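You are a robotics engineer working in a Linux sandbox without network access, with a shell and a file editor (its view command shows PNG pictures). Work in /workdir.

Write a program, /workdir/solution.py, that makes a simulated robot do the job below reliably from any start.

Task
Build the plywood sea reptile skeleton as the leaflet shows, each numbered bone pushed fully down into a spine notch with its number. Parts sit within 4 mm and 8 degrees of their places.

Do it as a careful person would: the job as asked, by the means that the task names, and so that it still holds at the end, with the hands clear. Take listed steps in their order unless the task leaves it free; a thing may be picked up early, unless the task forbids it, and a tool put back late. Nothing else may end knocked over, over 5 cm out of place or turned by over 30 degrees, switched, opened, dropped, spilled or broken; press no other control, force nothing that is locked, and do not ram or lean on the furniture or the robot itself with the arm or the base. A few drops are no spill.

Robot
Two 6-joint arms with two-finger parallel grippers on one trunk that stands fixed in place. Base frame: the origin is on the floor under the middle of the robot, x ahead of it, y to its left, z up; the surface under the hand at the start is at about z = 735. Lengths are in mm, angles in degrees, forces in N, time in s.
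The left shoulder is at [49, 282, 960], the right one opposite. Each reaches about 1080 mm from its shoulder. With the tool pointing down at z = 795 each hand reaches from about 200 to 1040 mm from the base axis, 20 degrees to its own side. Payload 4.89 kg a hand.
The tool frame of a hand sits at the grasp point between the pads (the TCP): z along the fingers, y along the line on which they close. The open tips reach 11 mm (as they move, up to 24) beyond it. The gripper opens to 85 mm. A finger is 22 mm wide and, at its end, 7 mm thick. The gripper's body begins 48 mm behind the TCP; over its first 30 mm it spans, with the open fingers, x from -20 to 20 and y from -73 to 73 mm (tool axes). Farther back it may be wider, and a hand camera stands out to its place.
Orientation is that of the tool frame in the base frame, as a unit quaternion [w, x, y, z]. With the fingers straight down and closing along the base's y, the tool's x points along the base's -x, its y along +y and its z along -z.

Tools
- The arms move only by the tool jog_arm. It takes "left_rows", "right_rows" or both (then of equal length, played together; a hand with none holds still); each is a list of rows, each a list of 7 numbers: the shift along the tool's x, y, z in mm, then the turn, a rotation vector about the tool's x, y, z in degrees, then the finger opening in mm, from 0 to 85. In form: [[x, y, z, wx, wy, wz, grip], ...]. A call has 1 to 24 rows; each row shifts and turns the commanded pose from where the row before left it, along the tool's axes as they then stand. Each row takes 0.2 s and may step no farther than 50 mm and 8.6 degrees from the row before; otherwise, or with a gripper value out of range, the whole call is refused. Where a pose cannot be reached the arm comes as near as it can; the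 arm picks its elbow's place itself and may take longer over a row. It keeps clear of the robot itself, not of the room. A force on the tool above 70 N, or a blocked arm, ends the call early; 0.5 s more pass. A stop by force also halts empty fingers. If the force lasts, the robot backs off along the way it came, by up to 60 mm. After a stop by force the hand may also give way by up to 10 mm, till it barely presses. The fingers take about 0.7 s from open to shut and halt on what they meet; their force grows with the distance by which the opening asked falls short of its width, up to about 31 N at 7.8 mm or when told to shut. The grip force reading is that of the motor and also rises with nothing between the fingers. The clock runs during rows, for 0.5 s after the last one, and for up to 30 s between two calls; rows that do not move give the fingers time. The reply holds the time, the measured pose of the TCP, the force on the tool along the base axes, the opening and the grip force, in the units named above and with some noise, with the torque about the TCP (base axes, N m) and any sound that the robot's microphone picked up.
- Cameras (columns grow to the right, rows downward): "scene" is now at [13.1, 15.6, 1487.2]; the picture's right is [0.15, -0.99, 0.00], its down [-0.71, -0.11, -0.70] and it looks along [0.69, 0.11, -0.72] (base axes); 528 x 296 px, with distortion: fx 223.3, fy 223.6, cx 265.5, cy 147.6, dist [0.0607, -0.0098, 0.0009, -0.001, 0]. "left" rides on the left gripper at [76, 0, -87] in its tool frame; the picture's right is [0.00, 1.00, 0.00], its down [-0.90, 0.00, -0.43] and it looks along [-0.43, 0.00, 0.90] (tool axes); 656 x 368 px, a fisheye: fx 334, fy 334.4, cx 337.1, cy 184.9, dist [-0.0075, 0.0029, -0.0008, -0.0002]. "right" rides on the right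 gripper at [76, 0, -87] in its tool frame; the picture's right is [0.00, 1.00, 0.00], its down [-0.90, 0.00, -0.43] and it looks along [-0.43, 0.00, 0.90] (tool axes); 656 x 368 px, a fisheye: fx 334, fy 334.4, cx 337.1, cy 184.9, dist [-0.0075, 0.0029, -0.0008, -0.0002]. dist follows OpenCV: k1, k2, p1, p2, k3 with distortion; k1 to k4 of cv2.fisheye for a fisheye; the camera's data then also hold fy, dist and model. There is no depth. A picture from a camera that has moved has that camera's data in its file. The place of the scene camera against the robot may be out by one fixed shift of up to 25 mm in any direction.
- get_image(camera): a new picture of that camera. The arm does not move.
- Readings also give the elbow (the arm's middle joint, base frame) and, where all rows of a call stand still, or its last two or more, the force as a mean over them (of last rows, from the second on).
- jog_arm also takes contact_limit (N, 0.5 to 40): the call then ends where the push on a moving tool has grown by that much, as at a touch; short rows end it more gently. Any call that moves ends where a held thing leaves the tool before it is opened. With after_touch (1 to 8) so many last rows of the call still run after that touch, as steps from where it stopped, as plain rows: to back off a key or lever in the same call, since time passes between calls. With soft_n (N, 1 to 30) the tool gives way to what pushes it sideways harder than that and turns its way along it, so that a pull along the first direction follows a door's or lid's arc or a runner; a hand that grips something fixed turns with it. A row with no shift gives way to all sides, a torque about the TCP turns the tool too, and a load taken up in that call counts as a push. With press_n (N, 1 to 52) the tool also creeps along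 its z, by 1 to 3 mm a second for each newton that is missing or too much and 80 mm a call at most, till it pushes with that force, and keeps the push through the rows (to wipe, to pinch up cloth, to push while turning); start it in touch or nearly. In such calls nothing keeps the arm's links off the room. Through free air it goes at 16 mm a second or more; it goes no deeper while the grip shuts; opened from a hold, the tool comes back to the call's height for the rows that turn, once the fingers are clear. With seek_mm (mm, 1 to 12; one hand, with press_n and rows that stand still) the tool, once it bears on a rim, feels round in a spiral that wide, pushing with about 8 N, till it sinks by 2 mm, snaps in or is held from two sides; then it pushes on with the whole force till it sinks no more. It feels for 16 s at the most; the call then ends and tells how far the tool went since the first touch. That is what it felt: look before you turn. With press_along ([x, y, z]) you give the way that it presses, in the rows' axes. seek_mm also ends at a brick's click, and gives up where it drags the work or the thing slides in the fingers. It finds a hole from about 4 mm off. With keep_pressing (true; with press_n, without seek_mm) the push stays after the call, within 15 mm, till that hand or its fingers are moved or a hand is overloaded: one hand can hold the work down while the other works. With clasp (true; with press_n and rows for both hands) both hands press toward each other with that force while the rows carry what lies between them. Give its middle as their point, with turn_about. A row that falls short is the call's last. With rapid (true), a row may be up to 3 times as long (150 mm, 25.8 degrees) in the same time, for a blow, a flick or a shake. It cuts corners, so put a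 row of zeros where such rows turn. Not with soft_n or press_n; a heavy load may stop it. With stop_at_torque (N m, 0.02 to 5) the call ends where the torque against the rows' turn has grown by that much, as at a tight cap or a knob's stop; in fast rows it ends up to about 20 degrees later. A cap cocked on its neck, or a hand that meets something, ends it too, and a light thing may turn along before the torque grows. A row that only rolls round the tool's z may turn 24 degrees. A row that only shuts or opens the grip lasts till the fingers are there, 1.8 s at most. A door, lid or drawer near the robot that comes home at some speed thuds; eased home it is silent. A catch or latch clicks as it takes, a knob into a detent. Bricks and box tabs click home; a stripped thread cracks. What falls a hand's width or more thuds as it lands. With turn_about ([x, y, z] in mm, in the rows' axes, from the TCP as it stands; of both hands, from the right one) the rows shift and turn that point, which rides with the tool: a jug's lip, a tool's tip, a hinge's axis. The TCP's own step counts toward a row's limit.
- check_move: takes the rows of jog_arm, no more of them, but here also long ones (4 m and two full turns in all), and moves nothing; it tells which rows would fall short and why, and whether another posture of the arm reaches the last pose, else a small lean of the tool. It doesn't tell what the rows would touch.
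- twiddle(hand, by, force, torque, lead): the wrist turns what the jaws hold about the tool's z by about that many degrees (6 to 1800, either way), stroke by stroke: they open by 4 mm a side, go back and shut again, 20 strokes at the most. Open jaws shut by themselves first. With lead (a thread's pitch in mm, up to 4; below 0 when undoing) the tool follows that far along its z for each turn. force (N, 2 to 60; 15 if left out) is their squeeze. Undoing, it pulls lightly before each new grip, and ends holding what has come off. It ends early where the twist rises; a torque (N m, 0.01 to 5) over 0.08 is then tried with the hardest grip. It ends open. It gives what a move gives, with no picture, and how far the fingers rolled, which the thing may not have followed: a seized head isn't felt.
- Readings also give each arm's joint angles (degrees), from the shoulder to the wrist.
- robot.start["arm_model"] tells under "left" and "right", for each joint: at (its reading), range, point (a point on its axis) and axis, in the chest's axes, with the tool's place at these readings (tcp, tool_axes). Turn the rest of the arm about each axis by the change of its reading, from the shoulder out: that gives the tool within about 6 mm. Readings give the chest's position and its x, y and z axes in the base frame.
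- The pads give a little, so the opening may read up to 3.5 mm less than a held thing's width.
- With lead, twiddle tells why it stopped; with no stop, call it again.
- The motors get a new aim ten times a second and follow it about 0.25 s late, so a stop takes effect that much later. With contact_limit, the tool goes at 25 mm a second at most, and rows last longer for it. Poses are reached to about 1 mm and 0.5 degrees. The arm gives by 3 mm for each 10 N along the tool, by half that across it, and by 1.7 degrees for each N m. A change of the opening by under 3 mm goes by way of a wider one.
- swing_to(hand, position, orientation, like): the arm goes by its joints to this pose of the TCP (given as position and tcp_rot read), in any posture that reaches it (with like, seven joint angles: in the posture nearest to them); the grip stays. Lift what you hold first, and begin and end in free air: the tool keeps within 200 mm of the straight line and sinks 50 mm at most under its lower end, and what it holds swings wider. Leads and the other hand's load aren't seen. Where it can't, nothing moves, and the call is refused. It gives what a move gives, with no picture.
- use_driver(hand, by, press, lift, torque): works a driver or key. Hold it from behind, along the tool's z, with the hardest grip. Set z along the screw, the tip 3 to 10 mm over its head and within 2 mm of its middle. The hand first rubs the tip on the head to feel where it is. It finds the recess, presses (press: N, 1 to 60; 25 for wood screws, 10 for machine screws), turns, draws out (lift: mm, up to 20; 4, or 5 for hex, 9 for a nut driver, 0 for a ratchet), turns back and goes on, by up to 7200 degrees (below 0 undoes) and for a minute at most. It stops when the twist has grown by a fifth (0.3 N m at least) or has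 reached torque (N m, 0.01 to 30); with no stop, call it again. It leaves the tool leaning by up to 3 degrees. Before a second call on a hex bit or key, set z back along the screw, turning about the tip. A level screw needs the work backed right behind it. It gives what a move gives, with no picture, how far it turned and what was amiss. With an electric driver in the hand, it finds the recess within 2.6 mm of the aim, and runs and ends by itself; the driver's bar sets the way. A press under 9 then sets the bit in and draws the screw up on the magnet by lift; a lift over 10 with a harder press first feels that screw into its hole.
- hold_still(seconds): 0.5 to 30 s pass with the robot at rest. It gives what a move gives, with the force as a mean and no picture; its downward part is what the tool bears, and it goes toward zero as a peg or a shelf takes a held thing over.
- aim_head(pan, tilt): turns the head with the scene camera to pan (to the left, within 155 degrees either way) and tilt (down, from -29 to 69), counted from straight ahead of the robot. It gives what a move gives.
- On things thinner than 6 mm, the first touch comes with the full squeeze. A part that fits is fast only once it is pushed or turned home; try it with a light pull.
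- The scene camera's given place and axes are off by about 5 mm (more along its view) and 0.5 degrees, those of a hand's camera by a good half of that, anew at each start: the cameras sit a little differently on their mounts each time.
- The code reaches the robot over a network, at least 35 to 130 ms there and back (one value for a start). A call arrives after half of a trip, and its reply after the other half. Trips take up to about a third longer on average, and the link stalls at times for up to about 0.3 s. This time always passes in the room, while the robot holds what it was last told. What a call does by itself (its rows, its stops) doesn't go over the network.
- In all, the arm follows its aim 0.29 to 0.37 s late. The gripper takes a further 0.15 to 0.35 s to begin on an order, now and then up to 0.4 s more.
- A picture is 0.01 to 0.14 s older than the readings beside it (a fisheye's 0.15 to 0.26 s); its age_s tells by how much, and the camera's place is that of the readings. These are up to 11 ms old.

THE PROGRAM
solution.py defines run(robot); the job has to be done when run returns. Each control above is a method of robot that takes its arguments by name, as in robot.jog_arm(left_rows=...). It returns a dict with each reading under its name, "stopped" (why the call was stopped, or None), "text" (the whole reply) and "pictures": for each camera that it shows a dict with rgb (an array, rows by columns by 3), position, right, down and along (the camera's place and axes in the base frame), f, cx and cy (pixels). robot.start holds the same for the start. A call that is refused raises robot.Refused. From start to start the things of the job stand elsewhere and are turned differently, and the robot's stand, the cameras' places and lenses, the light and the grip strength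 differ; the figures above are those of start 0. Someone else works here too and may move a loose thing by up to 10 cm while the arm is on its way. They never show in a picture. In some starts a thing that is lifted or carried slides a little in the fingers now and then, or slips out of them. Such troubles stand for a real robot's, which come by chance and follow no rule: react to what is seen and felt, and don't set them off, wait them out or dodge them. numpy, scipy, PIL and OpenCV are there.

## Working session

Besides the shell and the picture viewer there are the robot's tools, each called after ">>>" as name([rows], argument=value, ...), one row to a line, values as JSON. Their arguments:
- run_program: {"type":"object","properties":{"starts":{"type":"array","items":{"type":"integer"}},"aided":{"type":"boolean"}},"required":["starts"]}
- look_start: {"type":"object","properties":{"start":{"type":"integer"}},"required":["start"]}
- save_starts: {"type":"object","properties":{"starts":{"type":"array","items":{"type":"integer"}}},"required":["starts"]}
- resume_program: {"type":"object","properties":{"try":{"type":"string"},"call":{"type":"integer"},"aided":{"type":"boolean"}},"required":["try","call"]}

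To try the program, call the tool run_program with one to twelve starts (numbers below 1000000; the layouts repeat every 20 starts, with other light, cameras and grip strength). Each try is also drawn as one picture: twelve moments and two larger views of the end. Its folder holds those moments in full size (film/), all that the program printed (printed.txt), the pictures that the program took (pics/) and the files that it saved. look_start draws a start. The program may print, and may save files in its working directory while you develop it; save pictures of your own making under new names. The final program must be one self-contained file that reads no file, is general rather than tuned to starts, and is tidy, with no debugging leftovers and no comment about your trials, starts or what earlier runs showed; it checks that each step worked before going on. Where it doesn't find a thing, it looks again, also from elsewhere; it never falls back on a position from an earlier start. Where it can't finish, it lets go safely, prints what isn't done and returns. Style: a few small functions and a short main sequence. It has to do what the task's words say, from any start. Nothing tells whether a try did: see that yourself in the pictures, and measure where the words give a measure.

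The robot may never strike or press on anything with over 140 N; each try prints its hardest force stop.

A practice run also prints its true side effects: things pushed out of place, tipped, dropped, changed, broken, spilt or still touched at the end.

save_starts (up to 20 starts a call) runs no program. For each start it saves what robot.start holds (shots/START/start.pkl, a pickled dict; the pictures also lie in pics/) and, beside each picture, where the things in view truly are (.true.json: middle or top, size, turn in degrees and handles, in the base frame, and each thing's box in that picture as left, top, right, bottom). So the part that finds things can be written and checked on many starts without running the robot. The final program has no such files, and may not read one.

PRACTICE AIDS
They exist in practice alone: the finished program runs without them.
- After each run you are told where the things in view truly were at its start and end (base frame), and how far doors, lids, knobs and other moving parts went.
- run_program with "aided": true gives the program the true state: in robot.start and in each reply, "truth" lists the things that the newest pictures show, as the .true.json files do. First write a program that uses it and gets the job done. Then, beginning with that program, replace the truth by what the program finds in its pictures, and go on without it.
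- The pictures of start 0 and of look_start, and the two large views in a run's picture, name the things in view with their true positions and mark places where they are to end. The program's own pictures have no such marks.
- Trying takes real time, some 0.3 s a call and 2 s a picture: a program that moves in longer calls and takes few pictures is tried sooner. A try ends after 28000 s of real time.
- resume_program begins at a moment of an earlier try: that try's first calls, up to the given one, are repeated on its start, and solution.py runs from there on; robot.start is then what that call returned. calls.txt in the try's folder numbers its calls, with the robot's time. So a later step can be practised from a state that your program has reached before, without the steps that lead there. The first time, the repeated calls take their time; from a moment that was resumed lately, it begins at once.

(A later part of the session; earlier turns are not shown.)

```bash
cd /workdir; cat src/c_vision.py src/d_arm.py
```

```text
# ---------------------------------------------------------------- pictures, and fitting shapes to their edges

EDGE = 0.4
BOLD_EDGE = 1.0
SURE = 0.5


def lookup(image, at):
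    flat = np.ascontiguousarray(at, np.float32).reshape(-1, 2)
    rows = np.pad(flat, ((0, -len(flat) % 1024), (0, 0))).reshape(-1, 1024, 2)
    found = cv2.remap(image, rows, None, cv2.INTER_LINEAR)
    return found.reshape(-1, *image.shape[2:])[:len(flat)].reshape(at.shape[:-1] + image.shape[2:])


class View:
    """A picture. Its camera stands at holder @ mount[0]; the mount is shared by all pictures of a camera."""

    def __init__(self, picture, holder, mount, blockers=()):
        self.data, self.holder, self.mount, self.blockers = picture, holder, mount, list(blockers)
        self.rgb = np.asarray(picture["rgb"])

    @cached_property
    def slopes(self):
        smooth = cv2.GaussianBlur(self.rgb.astype(np.float32), (0, 0), 0.7)
        light = np.sqrt(cv2.GaussianBlur(smooth.mean(2), (0, 0), 3) + 8)[..., None]
        return [cv2.Scharr(smooth, cv2.CV_32F, dx, 1 - dx) / 32 / light for dx in (1, 0)]

    @property
    def pose(self):
        return self.holder @ self.mount[0]

    def project(self, points):
        x, y, z = np.moveaxis(carry(inv(self.pose), points), -1, 0)
        k, r = self.data["dist"], np.hypot(x, y) + 1e-9
        a = np.arctan2(r, z)
        scale = a * (1 + a * a * (k[0] + a * a * (k[1] + a * a * (k[2] + a * a * k[3])))) / r
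        return np.stack([self.data["f"] * x * scale + self.data["cx"], self.data["fy"] * y * scale + self.data["cy"]], -1)

    def shows(self, points, scene=()):
        off = self.project(points) - np.array(self.rgb.shape[1::-1]) / 2
        seen = (norm(off) < self.rgb.shape[1] / 2 - 8) & (np.abs(off[:, 1]) < len(self.rgb) / 2 - 5)
        eye, points = self.pose[:3, 3], points[seen]
        ray, length, free = unit(points - eye), norm(points - eye), np.ones(len(points), bool)
        for body in dict.fromkeys([*self.blockers, *scene]):
            middle = body.middle - eye
            ahead = ray @ middle
            along = np.clip(ahead, 0, length)
            near = free & (along * (along - 2 * ahead) + middle @ middle < (body.shape.radius + 3) ** 2)
            if near.any():
                free[near] = ~body.hides(eye, points[near])
        seen[seen] = free
        return seen

    def visible_edges(self, body, scene=()):
        edges = moved_edges(body.pose, body.shape.edges)
        sight = unit(self.pose[:3, 3] - edges[:, 0])
        facing = np.einsum("nij,nj->ni", edges[:, 1:], sight)
        edges = edges[(facing[:, 1:].max(1) > 0.05) & (np.abs(facing[:, 0]) < 0.95)]
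        return edges[self.shows(edges[:, 0], [body, *scene])]

    def across(self, edges):
        """Where the edge points appear, and the picture's direction across them."""
        at = self.project(edges[:, 0])
        return at, unit(self.project(edges[:, 0] + edges[:, 1]) - at)[:, ::-1] * (1, -1)

    def sensitivity(self, points, normal):
        """Pixels across an edge for each mm that a point moves along x, y and z."""
        at = self.project(points)
        return np.column_stack([dot(self.project(points + 0.1 * e) - at, normal) * 10 for e in np.eye(3)])

    def peaks(self, at, normal, reach):
        """At each half pixel along the normals: how clear an edge peaks there (0 to 1), and its exact offset."""
        steps = np.arange(-reach - 0.5, reach + 0.6, 0.5)
        gx, gy = (lookup(slope, at[:, None] + steps[:, None] * normal[:, None]) for slope in self.slopes)
        slope = gx * normal[:, None, :1] + gy * normal[:, None, 1:]
        strength = norm(slope) ** 5 / (dot(gx, gx) + dot(gy, gy) + 1e-9) ** 2
        left, mid, right = strength[:, :-2], strength[:, 1:-1], strength[:, 2:]
        between = np.clip((right - left) / np.maximum(2 * mid - left - right, 1e-6), -1, 1)
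        return ((mid > left) & (mid >= right)) * mid ** 2 / (mid ** 2 + EDGE ** 2), steps[1:-1] + between / 4


def motion_rows(pull, points, about):
    pull = pull @ about[:3, :3]
    return np.hstack([pull, np.radians(np.cross(carry(inv(about), points), pull))])


def coarse_step(rows, clear, spread):
    """The step that puts most edge points near peaks. rows turn a step into pixel offsets."""
    every = len(rows) // 900 + 1
    rows, clear = rows[::every], clear[::every]

    def score(steps, stage):
        blur = max(2.5 - 0.3 * stage, 1)
        near = np.max([np.exp(-0.125 * (k / blur) ** 2) * np.roll(clear, k, axis=1) for k in range(-12, 13)], axis=0)
        index = np.clip(np.round(2 * steps @ rows.T).astype(int) + near.shape[1] // 2, 0, near.shape[1] - 1)
        return near[np.arange(len(rows)), index].mean(1)

    return random_search(score, spread)


def fit(views, group, leeway, scene=(), about=None, mount_leeway=0.0):
    """Moves the first body of a rigid group (and the camera's mount) till its edges lie on those of the pictures.

    leeway is how far it may be off along and about its own axes, or those of about.
    Returns the share of its edges that match."""
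    body, spread = group[0], np.maximum(np.concatenate([leeway, np.broadcast_to(mount_leeway, 6)]), 1e-4)
    about, total = body.pose @ shift(*body.shape.middle) if about is None else about, np.zeros(12)
    for stage, reach in enumerate((25, 2, 1.5, 1.2, 1, 1, 1)):
        if stage < 2:
            pairs = [(view, np.vstack([view.visible_edges(member, [*scene, *group]) for member in group])) for view in views]
            pairs = [(view, moved_edges(inv(body.pose), edges)) for view, edges in pairs if len(edges) > 8]
            if not pairs:
                return 0.0
        found = []
        for view, local in pairs:
            edges = moved_edges(body.pose, local)
            at, normal = view.across(edges)
            pull = view.sensitivity(edges[:, 0], normal)
            rows = np.hstack([motion_rows(pull, edges[:, 0], about), -motion_rows(pull, edges[:, 0], view.pose)])
            found.append((rows, *view.peaks(at, normal, max(reach, 4))))
        rows, clear, offset = map(np.vstack, zip(*found))
        weight = clear * np.exp(-0.5 * (offset / reach) ** 2)
        offset, weight = offset[np.arange(len(rows)), weight.argmax(1)], weight.max(1)
        trust = weight / (reach * reach + 2 * offset ** 2)
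        step = coarse_step(rows, clear, spread) if stage == 0 else np.linalg.solve(
            np.diag(spread ** -2) + rows.T @ (rows * trust[:, None]), rows.T @ (offset * trust) - total / spread ** 2)
        total += step
        body.pose = twist(step[:6], about) @ body.pose
        if np.any(mount_leeway):
            views[0].mount[0] = views[0].mount[0] @ twist(step[6:])
    return weight.mean()


def find_patch(views, corners, coloured, guess, spread):
    """The pose of a flat rectangle of one colour. It is sought along x, along y and about z from the guess."""
    u, v = np.random.default_rng(0).uniform(-0.12, 1.12, (2, 500, 1))
    points = corners[0] + u * (corners[1] - corners[0]) + v * (corners[3] - corners[0])
    inside = np.where((np.abs(u - 0.5) < 0.5) & (np.abs(v - 0.5) < 0.5), 1, -1)[:, 0]
    votes = [(np.where(coloured(*np.moveaxis(view.rgb + 8.0, 2, 0)), 1, -1) * (view.rgb.max(2) > 35)).astype(np.float32)
             for view in views]

    def poses(steps):
        angle = np.radians(steps[:, 2:])
        return guess @ frames(steps * (1, 1, 0), np.cos(angle) * EX + np.sin(angle) * EY, EY)

    def score(steps, _):
        moved = carry(poses(steps), points)
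        return sum(lookup(vote, view.project(moved)) @ inside for view, vote in zip(views, votes)) / len(points)

    return poses(random_search(score, np.array(spread))[None])[0]


# ---------------------------------------------------------------- finding a part wherever it lies

def strange_edges(view, scene):
    """For each pixel: how far off the nearest edge is that the scene doesn't explain, and that edge's normal."""
    gx, gy = view.slopes
    xx, xy, yy = dot(gx, gx), dot(gx, gy), dot(gy, gy)
    angle, power = np.arctan2(2 * xy, xx - yy) / 2, np.sqrt(xx + yy)
    normal, pixels = np.dstack([np.cos(angle), np.sin(angle)]), np.dstack(np.indices(power.shape)[::-1])
    ridge = (power > BOLD_EDGE) & (power >= lookup(power, pixels + normal)) & (power > lookup(power, pixels - normal))
    known = np.zeros(power.shape, np.uint8)
    for body in scene:
        edges = view.visible_edges(body, scene)
        ends = np.stack([view.project(edges[:, 0] + s * edges[:, 1]) for s in (-2, 2)], 1)
        cv2.polylines(known, list(np.round(ends * 4).astype(np.int32)), False, 1, 2, shift=2)
    distance, nearest = distance_transform_edt(~ridge | (known > 0), return_indices=True)
    return distance.astype(np.float32), normal[tuple(nearest)]


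def edge_cloud(views, scene, low, high):
    """The points in a box at which strange edges of several pictures meet: position, tangent and certainty."""
    maps = [strange_edges(view, scene) for view in views]
    directions = unit(np.random.default_rng(0).normal(size=(200, 3))).astype(np.float32)
    coarse = np.stack(np.mgrid[low[0]:high[0]:12, low[1]:high[1]:12, 0:1], -1)[:, :, 0]

    def fine(values):
        return cv2.resize(values.astype(np.float32), None, fx=6, fy=6)

    cloud = [np.zeros((0, 7))]
    for z in np.arange(low[2], high[2], 2):
        layer, hits = coarse + z * EZ, []
        for view, (distance, _) in zip(views, maps):
            away = norm(layer - view.pose[:3, 3])
            reach = np.where(away < 520, 0.4 + 1.2 * view.data["f"] / away, -1)
            hits.append(cv2.remap(distance, fine(view.project(layer)), None, cv2.INTER_LINEAR, borderValue=FAR) < fine(reach))
        chosen = np.sum(hits, axis=0) >= 3
        points, hits = fine(layer)[chosen].astype(float), np.array(hits)[:, chosen].T
        free = clearance(points, scene) > 1.5
        points, hits = points[free], hits[free]
        if len(points):
            seen = np.array([view.shows(points, scene) for view in views]).T
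            planes = np.stack([unit(view.sensitivity(points, lookup(normal, view.project(points))))
                               for view, (_, normal) in zip(views, maps)], 1).astype(np.float32)
            hits &= seen
            support = np.zeros((len(points), len(directions)), np.float32)
            for hit, plane in zip(hits.T, planes.swapaxes(0, 1)):
                support[hit] += np.exp(-(plane[hit] @ directions.T / 0.2) ** 2)
            weight = hits * np.exp(-(np.einsum("nvi,ni->nv", planes, directions[support.argmax(1)]) / 0.25) ** 2)
            spreads, axes = np.linalg.eigh(np.einsum("nv,nvi,nvj->nij", weight, planes, planes))
            certainty = (weight.sum(1) - 1.5) / np.maximum(seen.sum(1) - 1, 4)
            cloud.append(np.column_stack([points, axes[..., 0], certainty])[(certainty > 0.25) & (spreads[:, 1] > 0.08)])
    return np.vstack(cloud)


def pair_frames(edges, first, second):
    """For pairs of edge points: a frame that the pair fixes, and numbers that describe the pair in that frame."""
    line = edges[second, :3] - edges[first, :3]
    a, b = (edges[k, 3:6] * np.sign(dot(edges[k, 3:6], line) + 1e-9)[:, None] for k in (first, second))
    poses = frames(edges[first, :3] + line / 2, line, a)
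    a, b = (np.einsum("ni,nij->nj", tangent, poses[:, :3, :3]) for tangent in (a, b))
    useful = (a[:, 1] > 0.5) & (a[:, 0] > 0.05) & (norm(line) > 12)
    return poses[useful], np.column_stack([norm(line), 14 * a[:, :2], 14 * b])[useful]


def likely_poses(shape, cloud, scene):
    """Distinct poses that put many of the shape's edges on the cloud and keep it out of the scene, best first."""
    random, model, tree = np.random.default_rng(0), shape.edges[:, :2].reshape(-1, 6), cKDTree(cloud[:, :3])
    drawn = random.choice(len(cloud), (4000, 100), p=cloud[:, 6] ** 2 / (cloud[:, 6] ** 2).sum())
    near = norm(cloud[drawn[:, 1:], :3] - cloud[drawn[:, :1], :3]) < min(1.6 * shape.radius, 150)
    there, wanted = pair_frames(cloud, drawn[:, 0], drawn[np.arange(len(drawn)), 1 + near.argmax(1)])
    here, known = pair_frames(model, *random.integers(len(model), size=(2, 60000)))
    poses = (there[:, None] @ inv(here)[cKDTree(known).query(wanted, 24)[1]]).reshape(-1, 4, 4)
    for count, keep in ((12, 6000), (50, 1200), (200, 500)):
        sample = model[random.choice(len(model), count)]
        distance, nearest = tree.query(carry(poses, sample[:, :3]), distance_upper_bound=5)
        match = np.vstack([cloud, np.zeros(7)])[nearest]
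        parallel = dot(sample[:, 3:] @ poses[:, :3, :3].swapaxes(1, 2), match[..., 3:6]) ** 4
        score = (np.sqrt(match[..., 6]) * parallel * np.exp(-(distance / 3) ** 2)).mean(1)
        poses = poses[np.argsort(-score)[:keep]]
    taken = []
    for pose in poses:
        points = carry(pose, shape.points)
        if all(other.query(points)[0].mean() > 2 for other in taken) and -5 < gaps(shape, pose, scene)[0] < 6:
            taken.append(cKDTree(points))
            yield pose


# ---------------------------------------------------------------- the hands

CAMERA = shift(76.3, 0, -86.6) @ turn(EY, -25.5) @ frame((0, 0, 0), EY, -EX, EZ)
WRIST = Shape([tube(45, (-145, 0, 0), (45, 0, 0)), tube(45, (-100, -45, 0), (-100, 175, 0))], gap=25)
FOREARM = Shape([tube(50, (0, 0, 0), (440, 0, 0))], gap=25)
UPPER_ARM = Shape([tube(74, (-70, 138, 0), (495, 138, 0))] + [tube(74, (x, -60, 0), (x, 215, 0)) for x in (0, 425)], gap=30)
ROLL = 145
GAPE = 10


class Trouble(Exception):
    """A step did not work out."""


def gripper(opening, camera=True):
    return gripper_shape(round(np.clip(opening, 0, 85) / 2), camera)


@lru_cache(None)
def gripper_shape(h, camera):
    """The gripper with its fingers h from the middle, and its camera, in the tool frame."""
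    tip = tip_reach(2 * h)
    prisms = [box((-20, 20), (-42, 42), (-80, -48)), box((-42, 42), (-45, 45), (-290, -80)), box((-66, -42), (-22, 22), (-165, -100))]
    prisms += [box((42, 100), (-25, 25), (-135, -80))] * camera
    for s in (1, -1):
        prisms += [Prism([(s * y, z) for y, z in outline], width, ACROSS) for width, outline in (
            (22, [(h, tip), (h + 7, tip), (h + 7, tip - 38), (h, tip - 38)]),
            (15, [(h + 7, tip - 5), (h + 12, tip - 5), (h + 13.5, tip - 40), (h + 7, tip - 40)]),
            (30, [(h + 1, tip - 38), (h + 14, tip - 39), (h + 31, tip - 46), (66 + h / 6, -68), (66, -92), (8, -92)]),
            (39, [(h + 1, tip - 62), (h + 18, tip - 62), (28, -85), (6, -85)]))]
    return Shape(prisms, gap=8)


def sight_pose(point, yaw, tilt, distance):
    """The tool's pose for looking at a point along this heading, tilted so far from straight down."""
    line = shift(*point) @ turn(EZ, yaw) @ turn(EY, -tilt) @ shift(z=distance)
    return line @ turn(EY, 15) @ DOWN @ shift(*-CAMERA[:3, 3])


class Hand(Body):
    def __init__(self, robot, side):
        super().__init__(None, np.eye(4))
        self.robot, self.side, self.sign = robot, side, 1 if side == "left" else -1
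        self.shoulder = robot.start["arm_model"][side]["point"][0] + np.array(robot.start["chest position"])
        self.mount, self.opening, self.other = [CAMERA], 85.0, None
        self.rest = shift(400, self.sign * 520, 1080) @ DOWN
        self.load, self.span, self.grip = None, 0, None
        self.note(robot.start)

    def limbs(self, poses):
        """For a stack of tool poses: the arm's shapes with their poses, and the last joint's turn (180 if out of reach)."""
        joint = carry(poses, (0, 0, -242)) - self.shoulder
        swing = np.arctan2(joint[:, 1:2], joint[:, :1]) + self.sign * np.arcsin(134 / np.maximum(norm(joint[:, :2]), 134))[:, None]
        out, side = np.cos(swing) * EX + np.sin(swing) * EY, np.cos(swing) * EY - np.sin(swing) * EX
        link = np.cross(poses[:, :3, 2], side)
        end = joint - 100 * unit(link) + self.sign * 127 * side
        radius, height = (end * out).sum(1, keepdims=True), end[:, 2:]
        stretch = np.hypot(radius, height)
        rise = np.arctan2(height, radius) + np.arccos(np.minimum((425 ** 2 - 392 ** 2 + stretch ** 2) / (850 * stretch), 1))
        elbow = 425 * (np.cos(rise) * out + np.sin(rise) * EZ)
        roll = np.degrees(np.arccos(np.clip(-(poses[:, :3, 0] * unit(link)).sum(1), -1, 1)))
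        within = (stretch[:, 0] < 810) & (stretch[:, 0] > 170) & (norm(link) > 0.4) & (np.minimum(joint, end)[:, 0] > 60)
        return [(WRIST, frames(self.shoulder + joint, link, self.sign * side)), (FOREARM, frames(self.shoulder + end, elbow - end, side)),
                (UPPER_ARM, frames(self.shoulder + 0 * end, elbow, -self.sign * side))], np.where(within, roll, 180)

    def roll(self, poses):
        return self.limbs(np.reshape(poses, (-1, 4, 4)))[1]

    def bodies(self, pose=None):
        """The gripper and the arm, as they are or at another pose."""
        pose = self.pose if pose is None else pose
        return [Body(self.shape, pose)] + [Body(shape, poses[0]) for shape, poses in self.limbs(pose[None])[0]]

    def raised(self, pose, height):
        """A pose lifted to this height, and drawn toward the shoulder as far as the arm's reach demands."""
        inward = unit((self.shoulder - pose[:3, 3]) * (1, 1, 0))
        poses = np.array([shift(*(d * inward + (height - pose[2, 3]) * EZ)) @ pose for d in range(0, 200, 10)])
        return poses[(self.roll(poses) < ROLL).argmax()]

    def path(self, waypoints, stride):
        """The poses on the way through the waypoints, with a halt at each. The wrist turns the way that keeps it off its stops."""
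        middle, poses = turn(EZ, -20 * self.sign) @ DOWN, []
        stops = [np.concatenate([pose[:3, 3], rotvec(pose @ middle.T)]) for pose in (self.pose, *waypoints)]
        for a, b in zip(stops, stops[1:]):
            count = int(np.ceil(max(norm((b - a)[:3]) / stride, norm((b - a)[3:]) / 8, 1)))
            poses += poses[-1:] + [twist(at) @ middle for at in np.linspace(a, b, count + 1)[1:]]
        return np.array(poses)

    def note(self, reply):
        """Takes in a reply's readings, and notices when the load has left the fingers."""
        w, *axis = reply[self.side + "_tcp_rot"]
        self.local = frame(reply[self.side + "_position"], *Rotation.from_quat([*axis, w]).as_matrix().T)
        self.width, self.time = reply[self.side + "_width"], reply["time"]
        self.shape = gripper(self.width)
        if self.load and (self.width < self.span - 2.5 or "left the tool" in (reply.get("stopped") or "")):
            part, self.load = self.load, None
            part.attach(None)
            part.lost = True
            raise Trouble(f"the {part.kind.name} slipped out of the {self.side} hand")

    def move(self, *waypoints, stride=None, **options):
        """Goes straight from one waypoint to the next. Tells whether it got to the last."""
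        poses = self.path(waypoints, stride or (30 if self.load else 45))
        steps = inv(np.concatenate([[self.pose], poses[:-1]])) @ poses
        rows = [[*step[:3, 3].tolist(), *rotvec(step).tolist(), float(self.opening)] for step in steps]
        for first in range(0, len(rows), 24):
            reply = self.robot.jog_arm(**{self.side + "_rows": rows[first:first + 24]}, **options)
            self.note(reply)
            miss = inv(self.pose) @ poses[:first + 24][-1]
            if reply["stopped"] or norm(miss[:3, 3]) > 7 or norm(rotvec(miss)) > 4:
                return False
        return True

    def creep(self, goal, way, distances):
        """Nears a goal along a line, and stops if it touches something. Small sideways errors are mended only in part,
        since the arm moves in small jumps."""
        for distance in distances:
            error = goal[:3, 3] - distance * way - self.pose[:3, 3]
            ahead = (error @ way) * way
            step = ahead + (error - ahead) * np.clip(np.abs(error - ahead) / 2, 0.4, 1)
            turned = rotvec(inv(self.pose) @ goal)
            if not self.move(shift(*step) @ self.pose @ turn(turned, np.clip(norm(turned), 0.5, 1)), contact_limit=4):
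                return False
        return True

    def line_up(self, goal, way, distance):
        """Gets exactly onto the line to a goal, at this distance from it."""
        for _ in range(6):
            error = goal[:3, 3] - distance * way - self.pose[:3, 3]
            if norm(np.cross(error, way)) < 0.6 and abs(error @ way) < 1 or not self.creep(goal, way, [distance]):
                return

    def set_opening(self, opening):
        for _ in range(2 * (opening != self.opening)):
            self.opening = opening
            reply = self.robot.jog_arm(**{self.side + "_rows": [[0, 0, 0, 0, 0, 0, float(opening)]]})
            self.note(reply)
            if not reply["stopped"]:
                return

    def let_go(self):
        """Opens the fingers and draws them back."""
        self.load = None
        self.set_opening(self.span + GAPE)
        self.move(self.pose @ shift(z=-20), stride=10)
        self.move(self.pose @ shift(z=-25 - lean(self.pose) / 2))

    def picture(self):
        picture = self.robot.get_image(camera=self.side)["pictures"][self.side]
        axes = np.column_stack([picture["right"], picture["down"], picture["along"]]) @ CAMERA[:3, :3].T
        self.local = frame(self.pose[:3, 3], *Rotation.from_matrix(axes).as_matrix().T)
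        return View(picture, self.pose, self.mount, [Body(gripper(self.width, camera=False), self.pose), *self.other.bodies()])
```

```bash
cd /workdir; cat src/e_cell.py; cat dev/trace.py dev/rec.py dev/vis.py
```

```text
# ---------------------------------------------------------------- the work cell: moving about and keeping track of things

SURVEY = [  # for the left hand: the place on the tray, and the heading, tilt and distance of the look at it
    (-130, 340, 0, 15, 300), (70, 350, 0, 20, 320), (50, 380, -35, 35, 300), (-70, 340, 0, 45, 280), (60, 330, 45, 35, 300),
    (-130, 340, 60, 35, 280), (-130, 250, -90, 25, 280), (-100, 100, -45, 40, 280), (-100, 100, 0, 0, 280),
    (-330, 100, -90, 20, 300), (-360, 280, 0, -5, 300), (-330, 150, 50, 25, 300)]
RING = [(0, 5, 250), (-60, 25, 250), (-120, 25, 250), (-95, 50, 270), (-45, 55, 270), (0, 35, 250), (0, 60, 290), (45, 55, 270),
        (95, 50, 270), (120, 25, 250), (60, 25, 250)]
FRONT = [(-75, 55, 290), (-40, 55, 290), (0, 50, 290), (0, 15, 290), (40, 55, 290), (75, 55, 290)]
SEEN = 0.4


class Cell:
    def __init__(self, robot):
        self.robot, self.hands = robot, (Hand(robot, "left"), Hand(robot, "right"))
        self.hands[0].other, self.hands[1].other = self.hands[::-1]
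        self.tray = Body(TRAY, shift(800, 0, TABLE_LEVEL + 9))
        self.fixtures = [Body(TABLE, np.eye(4), self.tray), self.tray]
        self.fixtures += [Body(rails(kind), shift(x, y) @ ACROSS, self.tray) for kind, x, y in RACK]
        self.plinth, self.skull = (Part(kind, self.tray.pose @ shift(-250), lost=True) for kind in (PLINTH, SKULL))
        racked = [Part(kind, shift(x, y, -kind.shape.low[2]) @ ACROSS, self.tray) for kind, x, y in RACK]
        self.parts, self.spine = [self.plinth, *racked, self.skull], racked[2]

    def scene(self, *without):
        """The things whose place is known, but for these and all that sits on them."""
        things = self.fixtures + self.parts
        without += tuple(thing for thing in things if thing.lost)
        return [thing for thing in things if not any(thing.sits_on(other) for other in without)]

    def stack(self, bearer):
        """A thing, and after it all that sits on it."""
        return [bearer] + [thing for thing in self.scene() if thing.sits_on(bearer) and thing is not bearer and thing.shape is not TABLE]

    def room(self, hand, poses, things, opening=None):
        """For each tool pose: the gap that the arm and its load keep from the things, negative if out of reach."""
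        poses = np.reshape(poses, (-1, 4, 4))
        limbs, roll = hand.limbs(poses)
        least, within = np.full(len(poses), -FAR), roll < ROLL
        moving = [(gripper(opening) if opening else hand.shape, poses), *limbs]
        moving += [(hand.load.shape, poses @ hand.load.local)] if hand.load else []
        least[within] = np.min([gaps(shape, stack[within], things) for shape, stack in moving], axis=0)
        return least

    def route(self, hand, target, other_at=None, opening=None):
        """The lowest way to a pose that keeps clear of everything, as waypoints. None if there is none."""
        things = self.scene(hand) + hand.other.bodies(other_at)
        at_start, at_end = self.room(hand, [hand.pose, target], things, opening)
        heights = np.arange(max(hand.pose[2, 3], target[2, 3]), 1170, 25)
        routes = [[target]] + [[hand.raised(hand.pose, z), hand.raised(target, z), target] for z in heights]
        for margin, route in product((13, 5), routes if at_end > 1 else ()):
            poses = hand.path(route, margin + 2)
            leaving, coming = (norm(poses[:, :3, 3] - end[:3, 3]) < 40 for end in (hand.pose, target))
            needed = np.minimum(np.where(leaving, min(at_start - 1, margin), margin), np.where(coming, at_end - 1, margin))
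            if all((self.room(hand, poses[k::4], things, opening) >= needed[k::4]).all() for k in range(min(4, len(poses)))):
                return route
        return None

    def reach(self, hand, target):
        route = self.route(hand, target)
        return bool(route) and hand.move(*route)

    def travel(self, hand, target, then=()):
        """Goes to a pose. The other arm makes way if it must, also for the poses that come then."""
        crowded = self.room(hand, [target, *then], hand.other.bodies()).min() < 20
        if crowded or not self.reach(hand, target):
            self.park(hand.other)
            if not self.reach(hand, target):
                raise Trouble(f"the {hand.side} hand finds no clear way")

    def park(self, hand):
        if norm((hand.pose - hand.rest)[:3, 3]) > 10 and not hand.load:
            self.reach(hand, hand.rest)

    def aim(self, hand, point, sights, shun=()):
        """Brings a hand's camera to the first of these sights of a point that it can take up."""
        for sight in sights:
            pose = sight_pose(point, *sight)
            if self.room(hand, pose, self.scene() + hand.other.bodies() + list(shun), 85)[0] > 20 and self.reach(hand, pose):
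                hand.set_opening(85)
                return True
        return False

    def look(self, *hands):
        reply = self.robot.hold_still(seconds=0.5)
        for hand in self.hands:
            hand.note(reply)
        return [hand.picture() for hand in hands]

    def look_round(self, point, sights, enough):
        """Pictures of a point from several sides, by the nearer hand and, if those are not enough, by the other."""
        views, left = [], list(sights)
        for hand in sorted(self.hands, key=lambda hand: norm(hand.shoulder - point)):
            if len(views) < enough:
                self.park(hand.other)
                for sight in list(left):
                    if self.aim(hand, point, [sight, (*sight[:2], sight[2] + 70)]):
                        views += self.look(hand)
                        left.remove(sight)
        return views

    def look_over(self, hand):
        """Pictures of the hand's half of the table."""
        views = []
        self.park(hand.other)
        for x, y, yaw, tilt, distance in SURVEY:
            sights = [(hand.sign * yaw, tilt + more, distance + farther) for farther in (0, 90) for more in (0, 15, 30)]
            if self.aim(hand, carry(self.tray.pose, (x, hand.sign * y, 0)), sights):
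                views += self.look(hand)
        return views

    def find_tray(self):
        """Finds the tray by its green felt and its holders, and the leaflet that stands behind it."""
        views = []
        for x, y in ((640, 230), (560, 330), (720, 180)):
            for hand in self.hands:
                self.travel(hand, sight_pose((x, hand.sign * y, TABLE_LEVEL), 0, 12, 470))
                views += self.look(hand)
            self.tray.pose = find_patch(views, FELT, lambda r, g, b: (g > 1.04 * r) & (b < 1.2 * g), self.tray.pose, (90, 90, 6))
            if fit(views, self.stack(self.tray), (8, 8, 3, 0.1, 0.1, 1)) > SEEN:
                guess = self.tray.pose @ shift(85, 0, -9)
                page = find_patch(views, PAGE_FOOT, lambda r, g, b: (b > 0.8 * r) & (r > 0.9 * g), guess, (20, 40, 4))
                self.fixtures.append(Body(LEAFLET, page))
                return views
        raise Trouble("the tray of parts is not to be seen")

    def survey(self):
        """Finds everything that the job needs, and learns from the tray how each camera sits on its mount."""
        views = self.find_tray()
        for hand in self.hands:
            own = self.look_over(hand)
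            if fit(own, self.stack(self.tray), (3, 3, 2, 0.1, 0.1, 0.4), self.scene(), mount_leeway=(3, 3, 4, 0.3, 0.3, 0.3)) < SURE:
                raise Trouble(f"the {hand.side} camera's pictures don't match the tray")
            views += own
        self.recognise(views, carry(self.tray.pose, (-155, 0, 0)), (385, 580), 30)

    def recognise(self, views, spot, reach, top):
        """Seeks the lost parts about a spot. Each gets the pose that matches the pictures best."""
        cloud = edge_cloud(views, self.scene(), spot - (*reach, 8), spot + (*reach, top))
        for part in sorted((part for part in self.parts if part.lost), key=lambda part: -part.shape.radius):
            scene, rated = self.scene(), []
            cloud = cloud[clearance(cloud[:, :3], scene) > 1.5]
            for pose in islice(likely_poses(part.shape, cloud, scene), 6) if len(cloud) > 15 else ():
                trial = Body(part.shape, pose)
                rated.append((fit(views, [trial], (1.5, 1.5, 1.5, 3, 3, 3), scene), trial.pose))
            share, pose = max(rated, key=lambda pair: pair[0], default=(0, None))
            if share > SEEN:
                part.pose, part.lost = pose, share < SURE

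    def search_near(self, part):
        spot = np.append(part.middle[:2], self.tray.pose[2, 3])
        views = self.look_round(spot + 10 * EZ, RING, 7)
        for other in self.parts:
            if not other.lost and not other.placed and norm(other.middle - spot) < 130:
                other.lost = not self.measure(other, views)
        over_model = self.spine.placed and norm((spot - self.spine.middle)[:2]) < 260
        self.recognise(views, spot, np.full(2, 110 + part.shape.radius), 200 if over_model else 100)

    def search_table(self, _):
        views = [view for hand in self.hands for view in self.look_over(hand)]
        self.recognise(views, carry(self.tray.pose, (-155, 0, 0)), (385, 580), 50)

    def locate(self, part):
        """Looks for a lost part where it is likeliest, then all over the table, then closely at the best guess."""
        for search in (self.search_near, self.search_table, self.search_near):
            search(part)
            if not part.lost:
                return
        raise Trouble(f"the {part.kind.name} is nowhere to be seen")

    def measure(self, part, views, leeway=(1.5, 1.5, 2.5, 2, 2, 2)):
        """Measures a part anew, the spine together with its bones. Tells whether it was seen."""
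        before = part.pose
        seen = fit(views, self.stack(part) if part is self.spine else [part], leeway, self.scene()) > SEEN
        if not seen:
            part.pose = before
        return seen

    def inspect(self):
        """Looks the model over from several sides. What is off its seat counts as not placed, unless it is joined to others."""
        views = self.look_round(carry(self.plinth.pose, (0, 0, 90)), FRONT, 5)
        for part in self.parts:
            if part.placed and not self.plinth.lost:
                part.lost = not self.measure(part, views)
                joined = len(self.stack(part)) > 1 or part.kind is STAND and self.spine.placed or part is self.skull and part.seated(3)
                if part.lost and part is not self.plinth or not (part.lost or joined or part.seated()):
                    for other in [other for other in self.parts if other.sits_on(part)]:
                        other.placed, other.lost = False, part.lost
                        other.attach(None)


# ======================= dev only: tracing
def _name(b):
    if hasattr(b, 'kind'): return b.kind.name
    return 'tray' if b.shape is TRAY else next((k.name + '?' for k in (NECK, FLIPPERS, RIB3, RIB4, RIB5, RIB6, TAIL, STAND, SPINE, SKULL, PLINTH) if k.shape is b.shape), 'thing')
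_fit = fit
def fit(views, group, leeway, *a, **k):
    before = group[0].pose; t = _time.process_time()
    share = _fit(views, group, leeway, *a, **k); b = group[0]
    more = ''
    if getattr(b, 'parent', None) is not None and isinstance(b.parent, Hand): more = f'slid {p6(b.parent.grip @ b.local)}' if b.parent.grip is not None else ''
    elif getattr(b, 'placed', False): more = f'offseat {min((p6(inv(s) @ b.local) for s in seats(b.kind)), key=norm)}'
    if 'mount_leeway' in k and views[0]: more = f'mount {p6(inv(CAMERA) @ views[0].mount[0])}'
    log(f'   fit {_name(b)} v{len(views)} {share:.2f} d{p6(inv(before) @ b.pose)} {more} ({_time.process_time() - t:.1f}s)')
    return share
def _wrap(owner, name, before=None, after=None):
    f = owner[name] if isinstance(owner, dict) else getattr(owner, name)
    def g(*a, **k):
        t = _time.process_time()
        if before: log(before(*a, **k))
        try: r = f(*a, **k)
        except Trouble as e:
            if not hasattr(e, 'told'): e.told = True; log('TROUBLE in', name, ':', e)
            raise
        if after: log(after(r, *a, **k), f'({_time.process_time() - t:.1f}s)')
        return r
    if isinstance(owner, dict): owner[name] = g
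    else: setattr(owner, name, g)
_G = globals()
_wrap(_G, 'plan_move', lambda cell, part, *a: f'PLAN {part.kind.name} #{cell.parts.index(part)} try {part.tries} at {p6(part.pose)}',
      lambda r, cell, part, *a: f'  plan {r[0].hand.side} grip {p6(r[0].grip)} span {r[0].span:.1f} lean {lean(part.pose @ r[0].grip):.0f}/{lean(r[2].seat @ r[0].grip):.0f} out {r[1][:3, 3]} to {_name(r[2].bearer)} {p6(r[2].seat)}')
_wrap(_G, 'pick', None, lambda r, cell, part, hold, lift: f'  picked width {hold.hand.width}')
_wrap(_G, 'put', lambda cell, hand, place: f'  put on {_name(place.bearer)} at {p6(place.bearer.pose)}', lambda r, *a: '  put done')
_wrap(_G, 'insert', None, lambda r, cell, hand, place, w, aside: f'  insert {r} attempt {aside} off {p6(inv(place.bearer.pose @ place.seat) @ hand.load.pose)} watchers {len(w)}')
_hook = hook_on
def hook_on(cell, hand, place, side):
    mv = hand.move
    def move(*a, **k):
        r = mv(*a, **k); M = inv(place.bearer.pose @ place.seat) @ hand.load.pose; s = np.sign(rotvec(M)[0]) if abs(rotvec(M)[0]) > 3 else side
        lip = carry(M, (0, -s * 2.2, 0)); log(f'     hook tilt {rotvec(M)[0]:.1f} gap {-s * lip[1] - 2:.2f} depth {14 - lip[2]:.2f} x {lip[0]:.1f}'); return r
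    hand.move = move
    try: return _hook(cell, hand, place, side)
    finally: del hand.move
_wrap(_G, 'set_down', lambda cell, hand: f'SET DOWN {hand.load.kind.name}')
_wrap(_G, 'straighten', lambda cell: f'STRAIGHTEN {p6(cell.spine.local)}')
_wrap(_G, 'press_home', lambda cell: f'PRESS HOME {p6(cell.skull.local)}')
_wrap(_G, 'regrip_places', None, lambda r, c, p, a, h: f'  regrip places {len(r.seat)} {len(a)}')
_wrap(_G, 'edge_cloud', None, lambda r, v, s, lo, hi: f'  cloud {len(r)} from {len(v)} views about {(lo + hi) / 2}')
_wrap(Cell, 'locate', lambda cell, part: f'LOCATE {part.kind.name} near {part.middle}', lambda r, cell, part: f'  located {p6(part.pose)}')
_wrap(Cell, 'inspect', lambda cell: 'INSPECT', lambda r, cell: f'  inspected; placed {sum(p.placed for p in cell.parts)}')
_wrap(Cell, 'survey', None, lambda r, cell: f'surveyed tray {p6(cell.tray.pose)} leaflet {p6(inv(cell.tray.pose) @ cell.fixtures[-1].pose)} plinth {cell.parts[0].lost} {p6(cell.parts[0].pose)} skull {cell.parts[-1].lost} {p6(cell.parts[-1].pose)}')
_wrap(Cell, 'travel')
_wrap(Hand, 'creep', None, lambda r, h, goal, way, ds: f'    creep {r} to {ds[-1]:.1f}: off {(h.pose - goal)[:3, 3]} F {_REC.last.get(h.side + "_force")}')
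_take_step = take_step
def take_step(cell):
    _pk.dump(dict(call=_REC.n, tray=cell.tray.pose, leaflet=cell.fixtures[-1].pose, mounts=[h.mount[0] for h in cell.hands],
                  parts=[(p.pose, cell.parts.index(p.parent) if p.parent in cell.parts else 'tray' if p.parent is cell.tray else None, p.lost, p.placed, p.tries) for p in cell.parts]),
             open('states.pkl', 'ab'))
    return _take_step(cell)


# forced drops and repeated skull insertions
DROPS, REPEATS = 1, 5
import time as _time
_rng = np.random.default_rng(int(_time.time() * 1000) % 2 ** 31)
_drop_picks = set(); _picks = [0]; _left = [None]
_pick = pick
def pick(cell, part, hold, lift):
    if not _picks[0]: _drop_picks.update(_rng.choice(np.arange(2, 20), DROPS, replace=False).tolist())
    _pick(cell, part, hold, lift); _picks[0] += 1
    _left[0] = _rng.uniform(0, 550) if _picks[0] in _drop_picks else None
_move = Hand.move
def _dropping_move(self, *waypoints, **k):
    if self.load and _left[0] is not None and not k:
        poses = self.path(waypoints, 30); run_ = np.cumsum(norm(np.diff(np.vstack([self.pose[:3, 3], poses[:, :3, 3]]), axis=0)))
        if run_[-1] > _left[0] or norm(poses[-1][:3, 3] - _CELL[0].plinth.middle) < 260 and poses[-1][2, 3] > 880:
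            poses = poses[:max(1, min(np.searchsorted(run_, _left[0]), len(poses) - 1) + 1)]; _left[0] = None
            steps = inv(np.concatenate([[self.pose], poses[:-1]])) @ poses
            rows = [[*s[:3, 3].tolist(), *rotvec(s).tolist(), 0.0] for s in steps]
            for r in rows[-3:]: r[6] = self.span + 14.0
            rows += [[0, 0, 0, 0, 0, 0, self.span + 14.0]] * 3
            log('FORCED DROP', self.load.kind.name, 'at', poses[-1][:3, 3])
            for f in range(0, len(rows), 24): self.robot.jog_arm(**{self.side + '_rows': rows[f:f + 24]})
            self.note(self.robot.jog_arm(**{self.side + '_rows': [[0, 0, 0, 0, 0, 0, 0.0]]}))
            return _move(self, *waypoints, **k)
        _left[0] -= run_[-1]
    return _move(self, *waypoints, **k)
Hand.move = _dropping_move
_CELL = [None]
_insert = insert
def insert(cell, hand, place, watchers, attempt):
    if hand.load is cell.skull and not attempt:
        for k in range(REPEATS):
            _insert(cell, hand, place._replace(stages=place.stages[:1]), watchers, k)
            hand.move(shift(z=19 - height_over(hand, place)) @ hand.pose, stride=6)
            take_bearings(cell, hand, place, watchers)
    return _insert(cell, hand, place, watchers, attempt)
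_survey = Cell.survey
def _survey2(cell): _CELL[0] = cell; _survey(cell)
Cell.survey = _survey2


# ======================= dev only
import pickle as _pk, time as _time
np.set_printoptions(suppress=True, precision=2, linewidth=200)
_LOG = [None]; _LIMIT = 1750; _REAL = 4200; _T0 = _time.time()
class _Abort(BaseException): pass
def log(*a):
    if _LOG[0] is None: _LOG[0] = open('log.txt', 'w')
    print(f'[{_REC.n:3d} {_REC.t:5.0f}]', *a, file=_LOG[0], flush=True)
def p6(M): return np.r_[M[:3, 3], rotvec(M)]
class _Rec:
    n = 0; t = 0; truth = None; last = {}
    def bind(s, robot):
        s.robot, s.start, s.Refused, s.f = robot, robot.start, robot.Refused, open('replies.pkl', 'wb')
        s.keep('start', {}, robot.start); return s
    def keep(s, name, kw, r):
        s.last = r if 'left_force' in r else s.last; s.t = r.get('time', s.t); s.truth = r.get('truth', s.truth)
        q = dict(r); q['pictures'] = {k: dict(P, rgb=cv2.imencode('.jpg', np.asarray(P['rgb']), [1, 97, cv2.IMWRITE_JPEG_SAMPLING_FACTOR, cv2.IMWRITE_JPEG_SAMPLING_FACTOR_444])[1]) for k, P in (r.get('pictures') or {}).items()}
        _pk.dump((name, kw, q), s.f); s.f.flush()
    def __getattr__(s, name):
        def call(*a, **kw):
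            if s.t > _LIMIT or _time.time() - _T0 > _REAL: raise _Abort()
            r = getattr(s.robot, name)(*a, **kw); s.n += 1; s.keep(name, kw, r)
            if r.get('stopped') and 'as much as was asked' not in r['stopped']: log('STOP', r['stopped'][:150])
            return r
        return call
_REC = _Rec()
_run = run
def run(robot):
    try: _run(_REC.bind(robot))
    except _Abort: print('ABORTED by the dev time limit')
    except Exception:
        import traceback; log(traceback.format_exc()); print(traceback.format_exc()[-600:])
    import resource
    log('END real', round(_time.time() - _T0), 'cpu', round(_time.process_time()), 'rss MB', resource.getrusage(resource.RUSAGE_SELF).ru_maxrss // 1024)
import sys,pickle,time,glob,json,os; sys.path.insert(0,'/workdir/dev')
from cam import save,bright,grid,load
for f_ in sorted(glob.glob('/workdir/src/*.py')): exec(compile(open(f_).read(),f_,'exec'))
np.set_printoptions(suppress=True,precision=2,linewidth=190)
def p6(M): return np.r_[M[:3, 3], rotvec(M)]
def rundir(run): return sorted(glob.glob(f'/workdir/runs/{run}'))[-1]
def replies(run,hi=1e9):
    f=open(rundir(run)+'/replies.pkl','rb'); out=[]
    while True:
        if len(out)>hi: return out
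        try: out.append(pickle.load(f))
        except Exception: return out
def unpack(r): return dict(r,pictures={k:dict(P,rgb=cv2.imdecode(P['rgb'],1)) for k,P in r['pictures'].items()})
class Fake:
    def __init__(s,start): s.start=s.last=start
    def get_image(s,camera): return s.r
def allviews(run,lo=0,hi=1e9):
    """{call number: view}, cell"""
    Rp=replies(run,hi); rb=Fake(Rp[0][2]); cell=Cell(rb); L,R=cell.hands; out={}
    for i,(n,kw,r) in enumerate(Rp):
        if i>hi: break
        if 'left_position' in r and i>lo-4: L.note(r); R.note(r)
        if n=='get_image' and kw['camera']!='scene' and i>=lo:
            rb.r=unpack(r); h=L if kw['camera']=='left' else R; v=h.picture(); v.side=h.side; v.truth=r.get('truth'); out[i]=v
    return out,cell
def nearest(v,e,reach):
    at,n=v.across(e); c,o=v.peaks(at,n,4); w=c*np.exp(-.5*(o/reach)**2); return o[np.arange(len(o)),w.argmax(1)],w.max(1),n
def overlay(v,bodies,scene=(),k=2,flip=True,crop=True,g=0.6,pad=15):
    im=cv2.resize(bright(v.rgb,g),None,fx=k,fy=k,interpolation=cv2.INTER_CUBIC); A=[]
    for b in bodies:
        e=v.visible_edges(b,list(scene)+list(bodies))
        if len(e)==0: continue
        o,w,n=nearest(v,e,1.0); at=(v.project(e[:,0])+0.5)*k-0.5; A.append(at)
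        for p,ww in zip(at,w): cv2.circle(im,tuple(int(x) for x in np.round(p)),0 if k<3 else 1,(0,255,0) if ww>0.3 else (255,0,0),-1)
    if crop and A:
        A=np.vstack(A); l=np.maximum(A.min(0)-pad*k,0).astype(int); h=(A.max(0)+pad*k).astype(int); im=im[l[1]:h[1],l[0]:h[0]]
    return im[::-1,::-1] if flip else im
def sheet(ims,out='/workdir/v/a.png',W=1600):
    rows=[];cur=[];w=0
    for im in ims:
        im=im[:,:W]
        if w+im.shape[1]>W and cur: rows.append(cur);cur=[];w=0
        cur.append(im);w+=im.shape[1]
    rows.append(cur); out_=[]
    for r in rows:
        H=max(i.shape[0] for i in r); x=np.hstack([np.pad(i,((0,H-i.shape[0]),(0,0),(0,0))) for i in r]); out_.append(np.pad(x,((0,0),(0,W-x.shape[1]),(0,0))))
    save(out,np.vstack(out_))
def rect(v,o,a,b,ar,br,res):
    u=np.arange(ar[0],ar[1],res); w=np.arange(br[0],br[1],res)
    X=np.asarray(o,float)+u[None,:,None]*np.asarray(a,float)+w[:,None,None]*np.asarray(b,float)
    m=v.project(X).astype(np.float32)
    return cv2.remap(v.rgb,m[...,0],m[...,1],cv2.INTER_CUBIC)
def hit(v,uv,z):
    from cam import rays
    P=dict(v.data); M=v.pose; P.update(position=M[:3,3],right=M[:3,0],down=M[:3,1],along=M[:3,2]); d=rays(P,uv)
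    return M[:3,3]+d*((z-M[2,3])/d[...,2])[...,None]
def raw(v,k=1,g=0.7): return cv2.resize(bright(v.rgb,g),None,fx=k,fy=k,interpolation=cv2.INTER_CUBIC if k>1 else cv2.INTER_AREA)[::-1,::-1]
def old_setup(run):
    V,cell=allviews(run,0,63); ks=sorted(V); it=iter(ks)
    cell.travel=lambda *a:None; cell.park=lambda *a:None; cell.aim=lambda *a:True; cell.look=lambda *h:[V[next(it)]]
    return V,cell
def old_state(run):
    V,cell=allviews(run,0,63); ks,T,Lf,ms=pickle.load(open(f'/workdir/dev/{run}.pkl','rb'))
    cell.tray.pose=T; cell.fixtures.append(cell.tray)
    for kind, x, y in RACK:
        cell.fixtures.append(Body(rails(kind), shift(x, y) @ ACROSS, cell.tray))
        cell.parts.append(Part(kind, shift(x, y, -kind.shape.low[2]) @ ACROSS, cell.tray))
    cell.fixtures.append(Body(LEAFLET,Lf))
    for h,m in zip(cell.hands,ms): h.mount[0]=m
    return [V[k] for k in ks],cell

def states(run):
    f=open(rundir(run)+'/states.pkl','rb'); out=[]
    while True:
        try: out.append(pickle.load(f))
        except Exception: return out
def restore(cell,S):
    cell.tray.pose=S['tray']; cell.fixtures=cell.fixtures[:2+len(RACK)]+[Body(LEAFLET,S['leaflet'])]
    for h,m in zip(cell.hands,S['mounts']): h.mount[0]=m
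    for p,P in zip(cell.parts,S['parts']): p.parent=None; p.local=P[0]
    for p,(pose,par,lost,placed,tries) in zip(cell.parts,S['parts']):
        p.attach(cell.tray if par=='tray' else None if par is None else cell.parts[par]); p.lost,p.placed,p.tries=lost,placed,tries
def at_call(run,call,lo,hi):
    V,cell=allviews(run,lo,hi); restore(cell,[S for S in states(run) if S['call']<=call][-1]); return V,cell
def zoom(v,pt,r=60,k=3,g=0.65):
    u=np.round(v.project(np.asarray(pt,float))).astype(int); im=np.pad(bright(v.rgb,g),((r,r),(r,r),(0,0))); u=np.clip(u,0,np.array(v.rgb.shape[1::-1]))
    return cv2.resize(im[u[1]:u[1]+2*r,u[0]:u[0]+2*r],None,fx=k,fy=k,interpolation=cv2.INTER_CUBIC)[::-1,::-1]
```

```bash
cd /workdir; nproc; free -m; cat build.sh py dev/t39.py dev/t34.py dev/t40.py dev/ed.py dev/lg.sh; ls runs | tail -20; grep -n "skull" runs/016_start22/log.txt | head -20
```

```text
2
               total        used        free      shared  buff/cache   available
Mem:            3984         313        3524          13         386        3671
Swap:              0           0           0
#!/bin/bash
cd /workdir; if [ "$1" = final ]; then cat src/*.py > solution.py; elif [ -n "$1" ]; then cat src/[a-d]*.py dev/$1.py dev/rec.py > solution.py; else cat src/*.py dev/trace.py dev/rec.py > solution.py; fi
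python3 -c "import time;t=time.time();exec(open('solution.py').read());print('ok',round(time.time()-t,1))"
#!/bin/bash
ulimit -d 3200000; exec timeout ${T:-500} python3 -u "$@"
import re,sys,glob
for d in sys.argv[1:]:
    rows=[]
    for l in open(f'/workdir/runs/{d}/log.txt'):
        m=re.search(r'hook tilt (\S+) gap (\S+) depth (\S+)',l)
        if m: rows.append([float(x) for x in m.groups()])
        m=re.search(r'insert (\w+) attempt (\d) off \[(.*?)\]',l)
        if m and rows:
            print(d[4:],m[1][0],m[2],f'{rows[-6][0]:+.0f}',' '.join(f'{g:+.1f}/{p:.1f}' for t,g,p in rows[-6:]),'|',' '.join(m[3].split()[1:4])); rows=[]
from vis import *
for call,k in ((888,18),(347,5),(319,5),(440,5)):
    V,cell=at_call('015_start11',call,call-5,call); part=cell.parts[k]; part.tries=1; part.lost=False
    for i in range(3):
        t=time.time(); hold,lift,place=plan_move(cell,part)
        print(call,hold.hand.side,round(hold.span),round(lean(part.pose@hold.grip)),round(lean(place.seat@hold.grip)),p6(place.seat).round(),place.bearer is cell.tray,round(time.time()-t,1))
        if place.stages: break
        part.pose=place.bearer.pose@place.seat
from vis import *
ims=[]
for s in (28,32):
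    V,cell=at_call(f'016_start{s}',80,0,80); ks=sorted(V)
    Lf=cell.fixtures[-1]
    for k in ks[:2]: ims.append(overlay(V[k],[Lf,cell.skull] if s==32 else [Lf],k=1,crop=False,g=0.8))
sheet(ims,W=1312)
def edit(p,*pairs):
    s=open(p).read()
    for a,b in pairs:
        assert s.count(a)==1,(p,a,s.count(a))
        s=s.replace(a,b)
    open(p,'w').write(s)
#!/bin/bash
# lg.sh run from to
sed -n "$2,$3p" /workdir/runs/$1/log.txt | sed -E 's/ +/ /g; s/\[ /[/g; s/ \]/]/g; s/ \([0-9.]+s\)//' | cut -c1-${W:-160}
013_start1
014_start27
014_start3
014_start34
014_start9
015_start1
015_start11
015_start16
015_start17
015_start27
015_start3
015_start34
015_start9
016_start11
016_start18
016_start22
016_start28
016_start32
016_start39
016_start5
11:[ 80   110]    fit skull? v26 0.75 d[-0.34  1.43  0.49  2.86 -2.68 -1.99]  (0.5s)
12:[ 80   110]    fit skull? v26 0.76 d[ 1.83  2.59 -3.3   2.49 -4.3   1.59]  (0.5s)
13:[ 80   110]    fit skull? v26 0.76 d[-1.96 -0.68  0.68 -4.08  6.56  2.97]  (0.5s)
14:[ 80   110]    fit skull? v26 0.76 d[-0.75  4.03 -0.31 11.3   0.43  1.63]  (0.5s)
15:[ 80   110]    fit skull? v26 0.76 d[ 0.27  0.28 -1.52 -6.93  0.49 -2.74]  (0.6s)
16:[ 80   110]    fit skull? v26 0.76 d[ 0.16  3.11 -1.42  7.17  5.33  0.16]  (0.6s)
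17:[ 80   110] surveyed tray [736.85  45.18 744.48  -0.02   0.04  -0.05] leaflet [76.24 13.38 -9.49  0.27  0.02 -4.57] plinth False [516.89 -40.67 743.39   0.15   0.02  27.88] skull False [ 719.34 -362.31  743.96    0.8     0.34 -120.43] (42.0s)
437:[924  1388] PLAN skull #18 try 1 at [ 719.34 -362.31  743.96    0.8     0.34 -120.43]
439:[928  1399]    fit skull v1 0.81 d[ 0.04 -0.04  1.01 -0.24  0.54  0.1 ]  (0.1s)
441:[936  1407]    fit skull v1 0.72 d[-1.11  0.14  1.67 -0.46  0.71 -0.11] slid [-1.11  0.14  1.67 -0.46  0.71 -0.11] (0.1s)
445:[943  1423]    fit skull v2 0.74 d[ 1.21  0.17 -1.82  0.45 -0.99 -0.1 ] slid [ 0.08  0.29 -0.17 -0.01 -0.28 -0.22] (0.2s)
452:[953  1432]    fit skull v2 0.73 d[ 0.06  0.04 -0.01  0.09 -0.05 -0.03] slid [ 0.14  0.33 -0.19  0.08 -0.33 -0.24] (0.2s)
455:[957  1436]    fit skull v2 0.77 d[-0.11  0.13  0.04  0.42  0.08  0.  ] slid [ 0.03  0.46 -0.15  0.5  -0.25 -0.24] (0.2s)
460:[965  1444]    fit skull v2 0.73 d[ 0.2   0.09 -0.19  0.28 -0.16 -0.1 ] slid [ 0.23  0.55 -0.34  0.77 -0.41 -0.33] (0.1s)
463:[969  1447]    fit skull v2 0.72 d[-0.09  0.01  0.15  0.03  0.02  0.  ] slid [ 0.14  0.56 -0.19  0.8  -0.39 -0.33] (0.1s)
466:[975  1452]    fit skull v2 0.68 d[ 0.53  0.22 -0.65  1.   -0.27 -0.08] slid [ 0.68  0.79 -0.84  1.8  -0.66 -0.41] (0.1s)
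469:[979  1455]    fit skull v2 0.72 d[-0.5  -0.01  0.59  0.06  0.46  0.11] slid [ 0.16  0.76 -0.25  1.86 -0.21 -0.3 ] (0.1s)
472:[985  1460]    fit skull v2 0.69 d[ 0.31  0.05 -0.37  0.15 -0.34 -0.04] slid [ 0.47  0.82 -0.62  2.01 -0.55 -0.34] (0.1s)
475:[989  1464]    fit skull v2 0.74 d[-0.48 -0.01  0.64 -0.01  0.34  0.  ] slid [-0.01  0.79  0.02  2.   -0.21 -0.33] (0.1s)
478:[995  1469]    fit skull v2 0.71 d[ 0.32 -0.01 -0.53 -0.07 -0.2  -0.  ] slid [ 0.31  0.79 -0.5   1.93 -0.41 -0.34] (0.1s)
```

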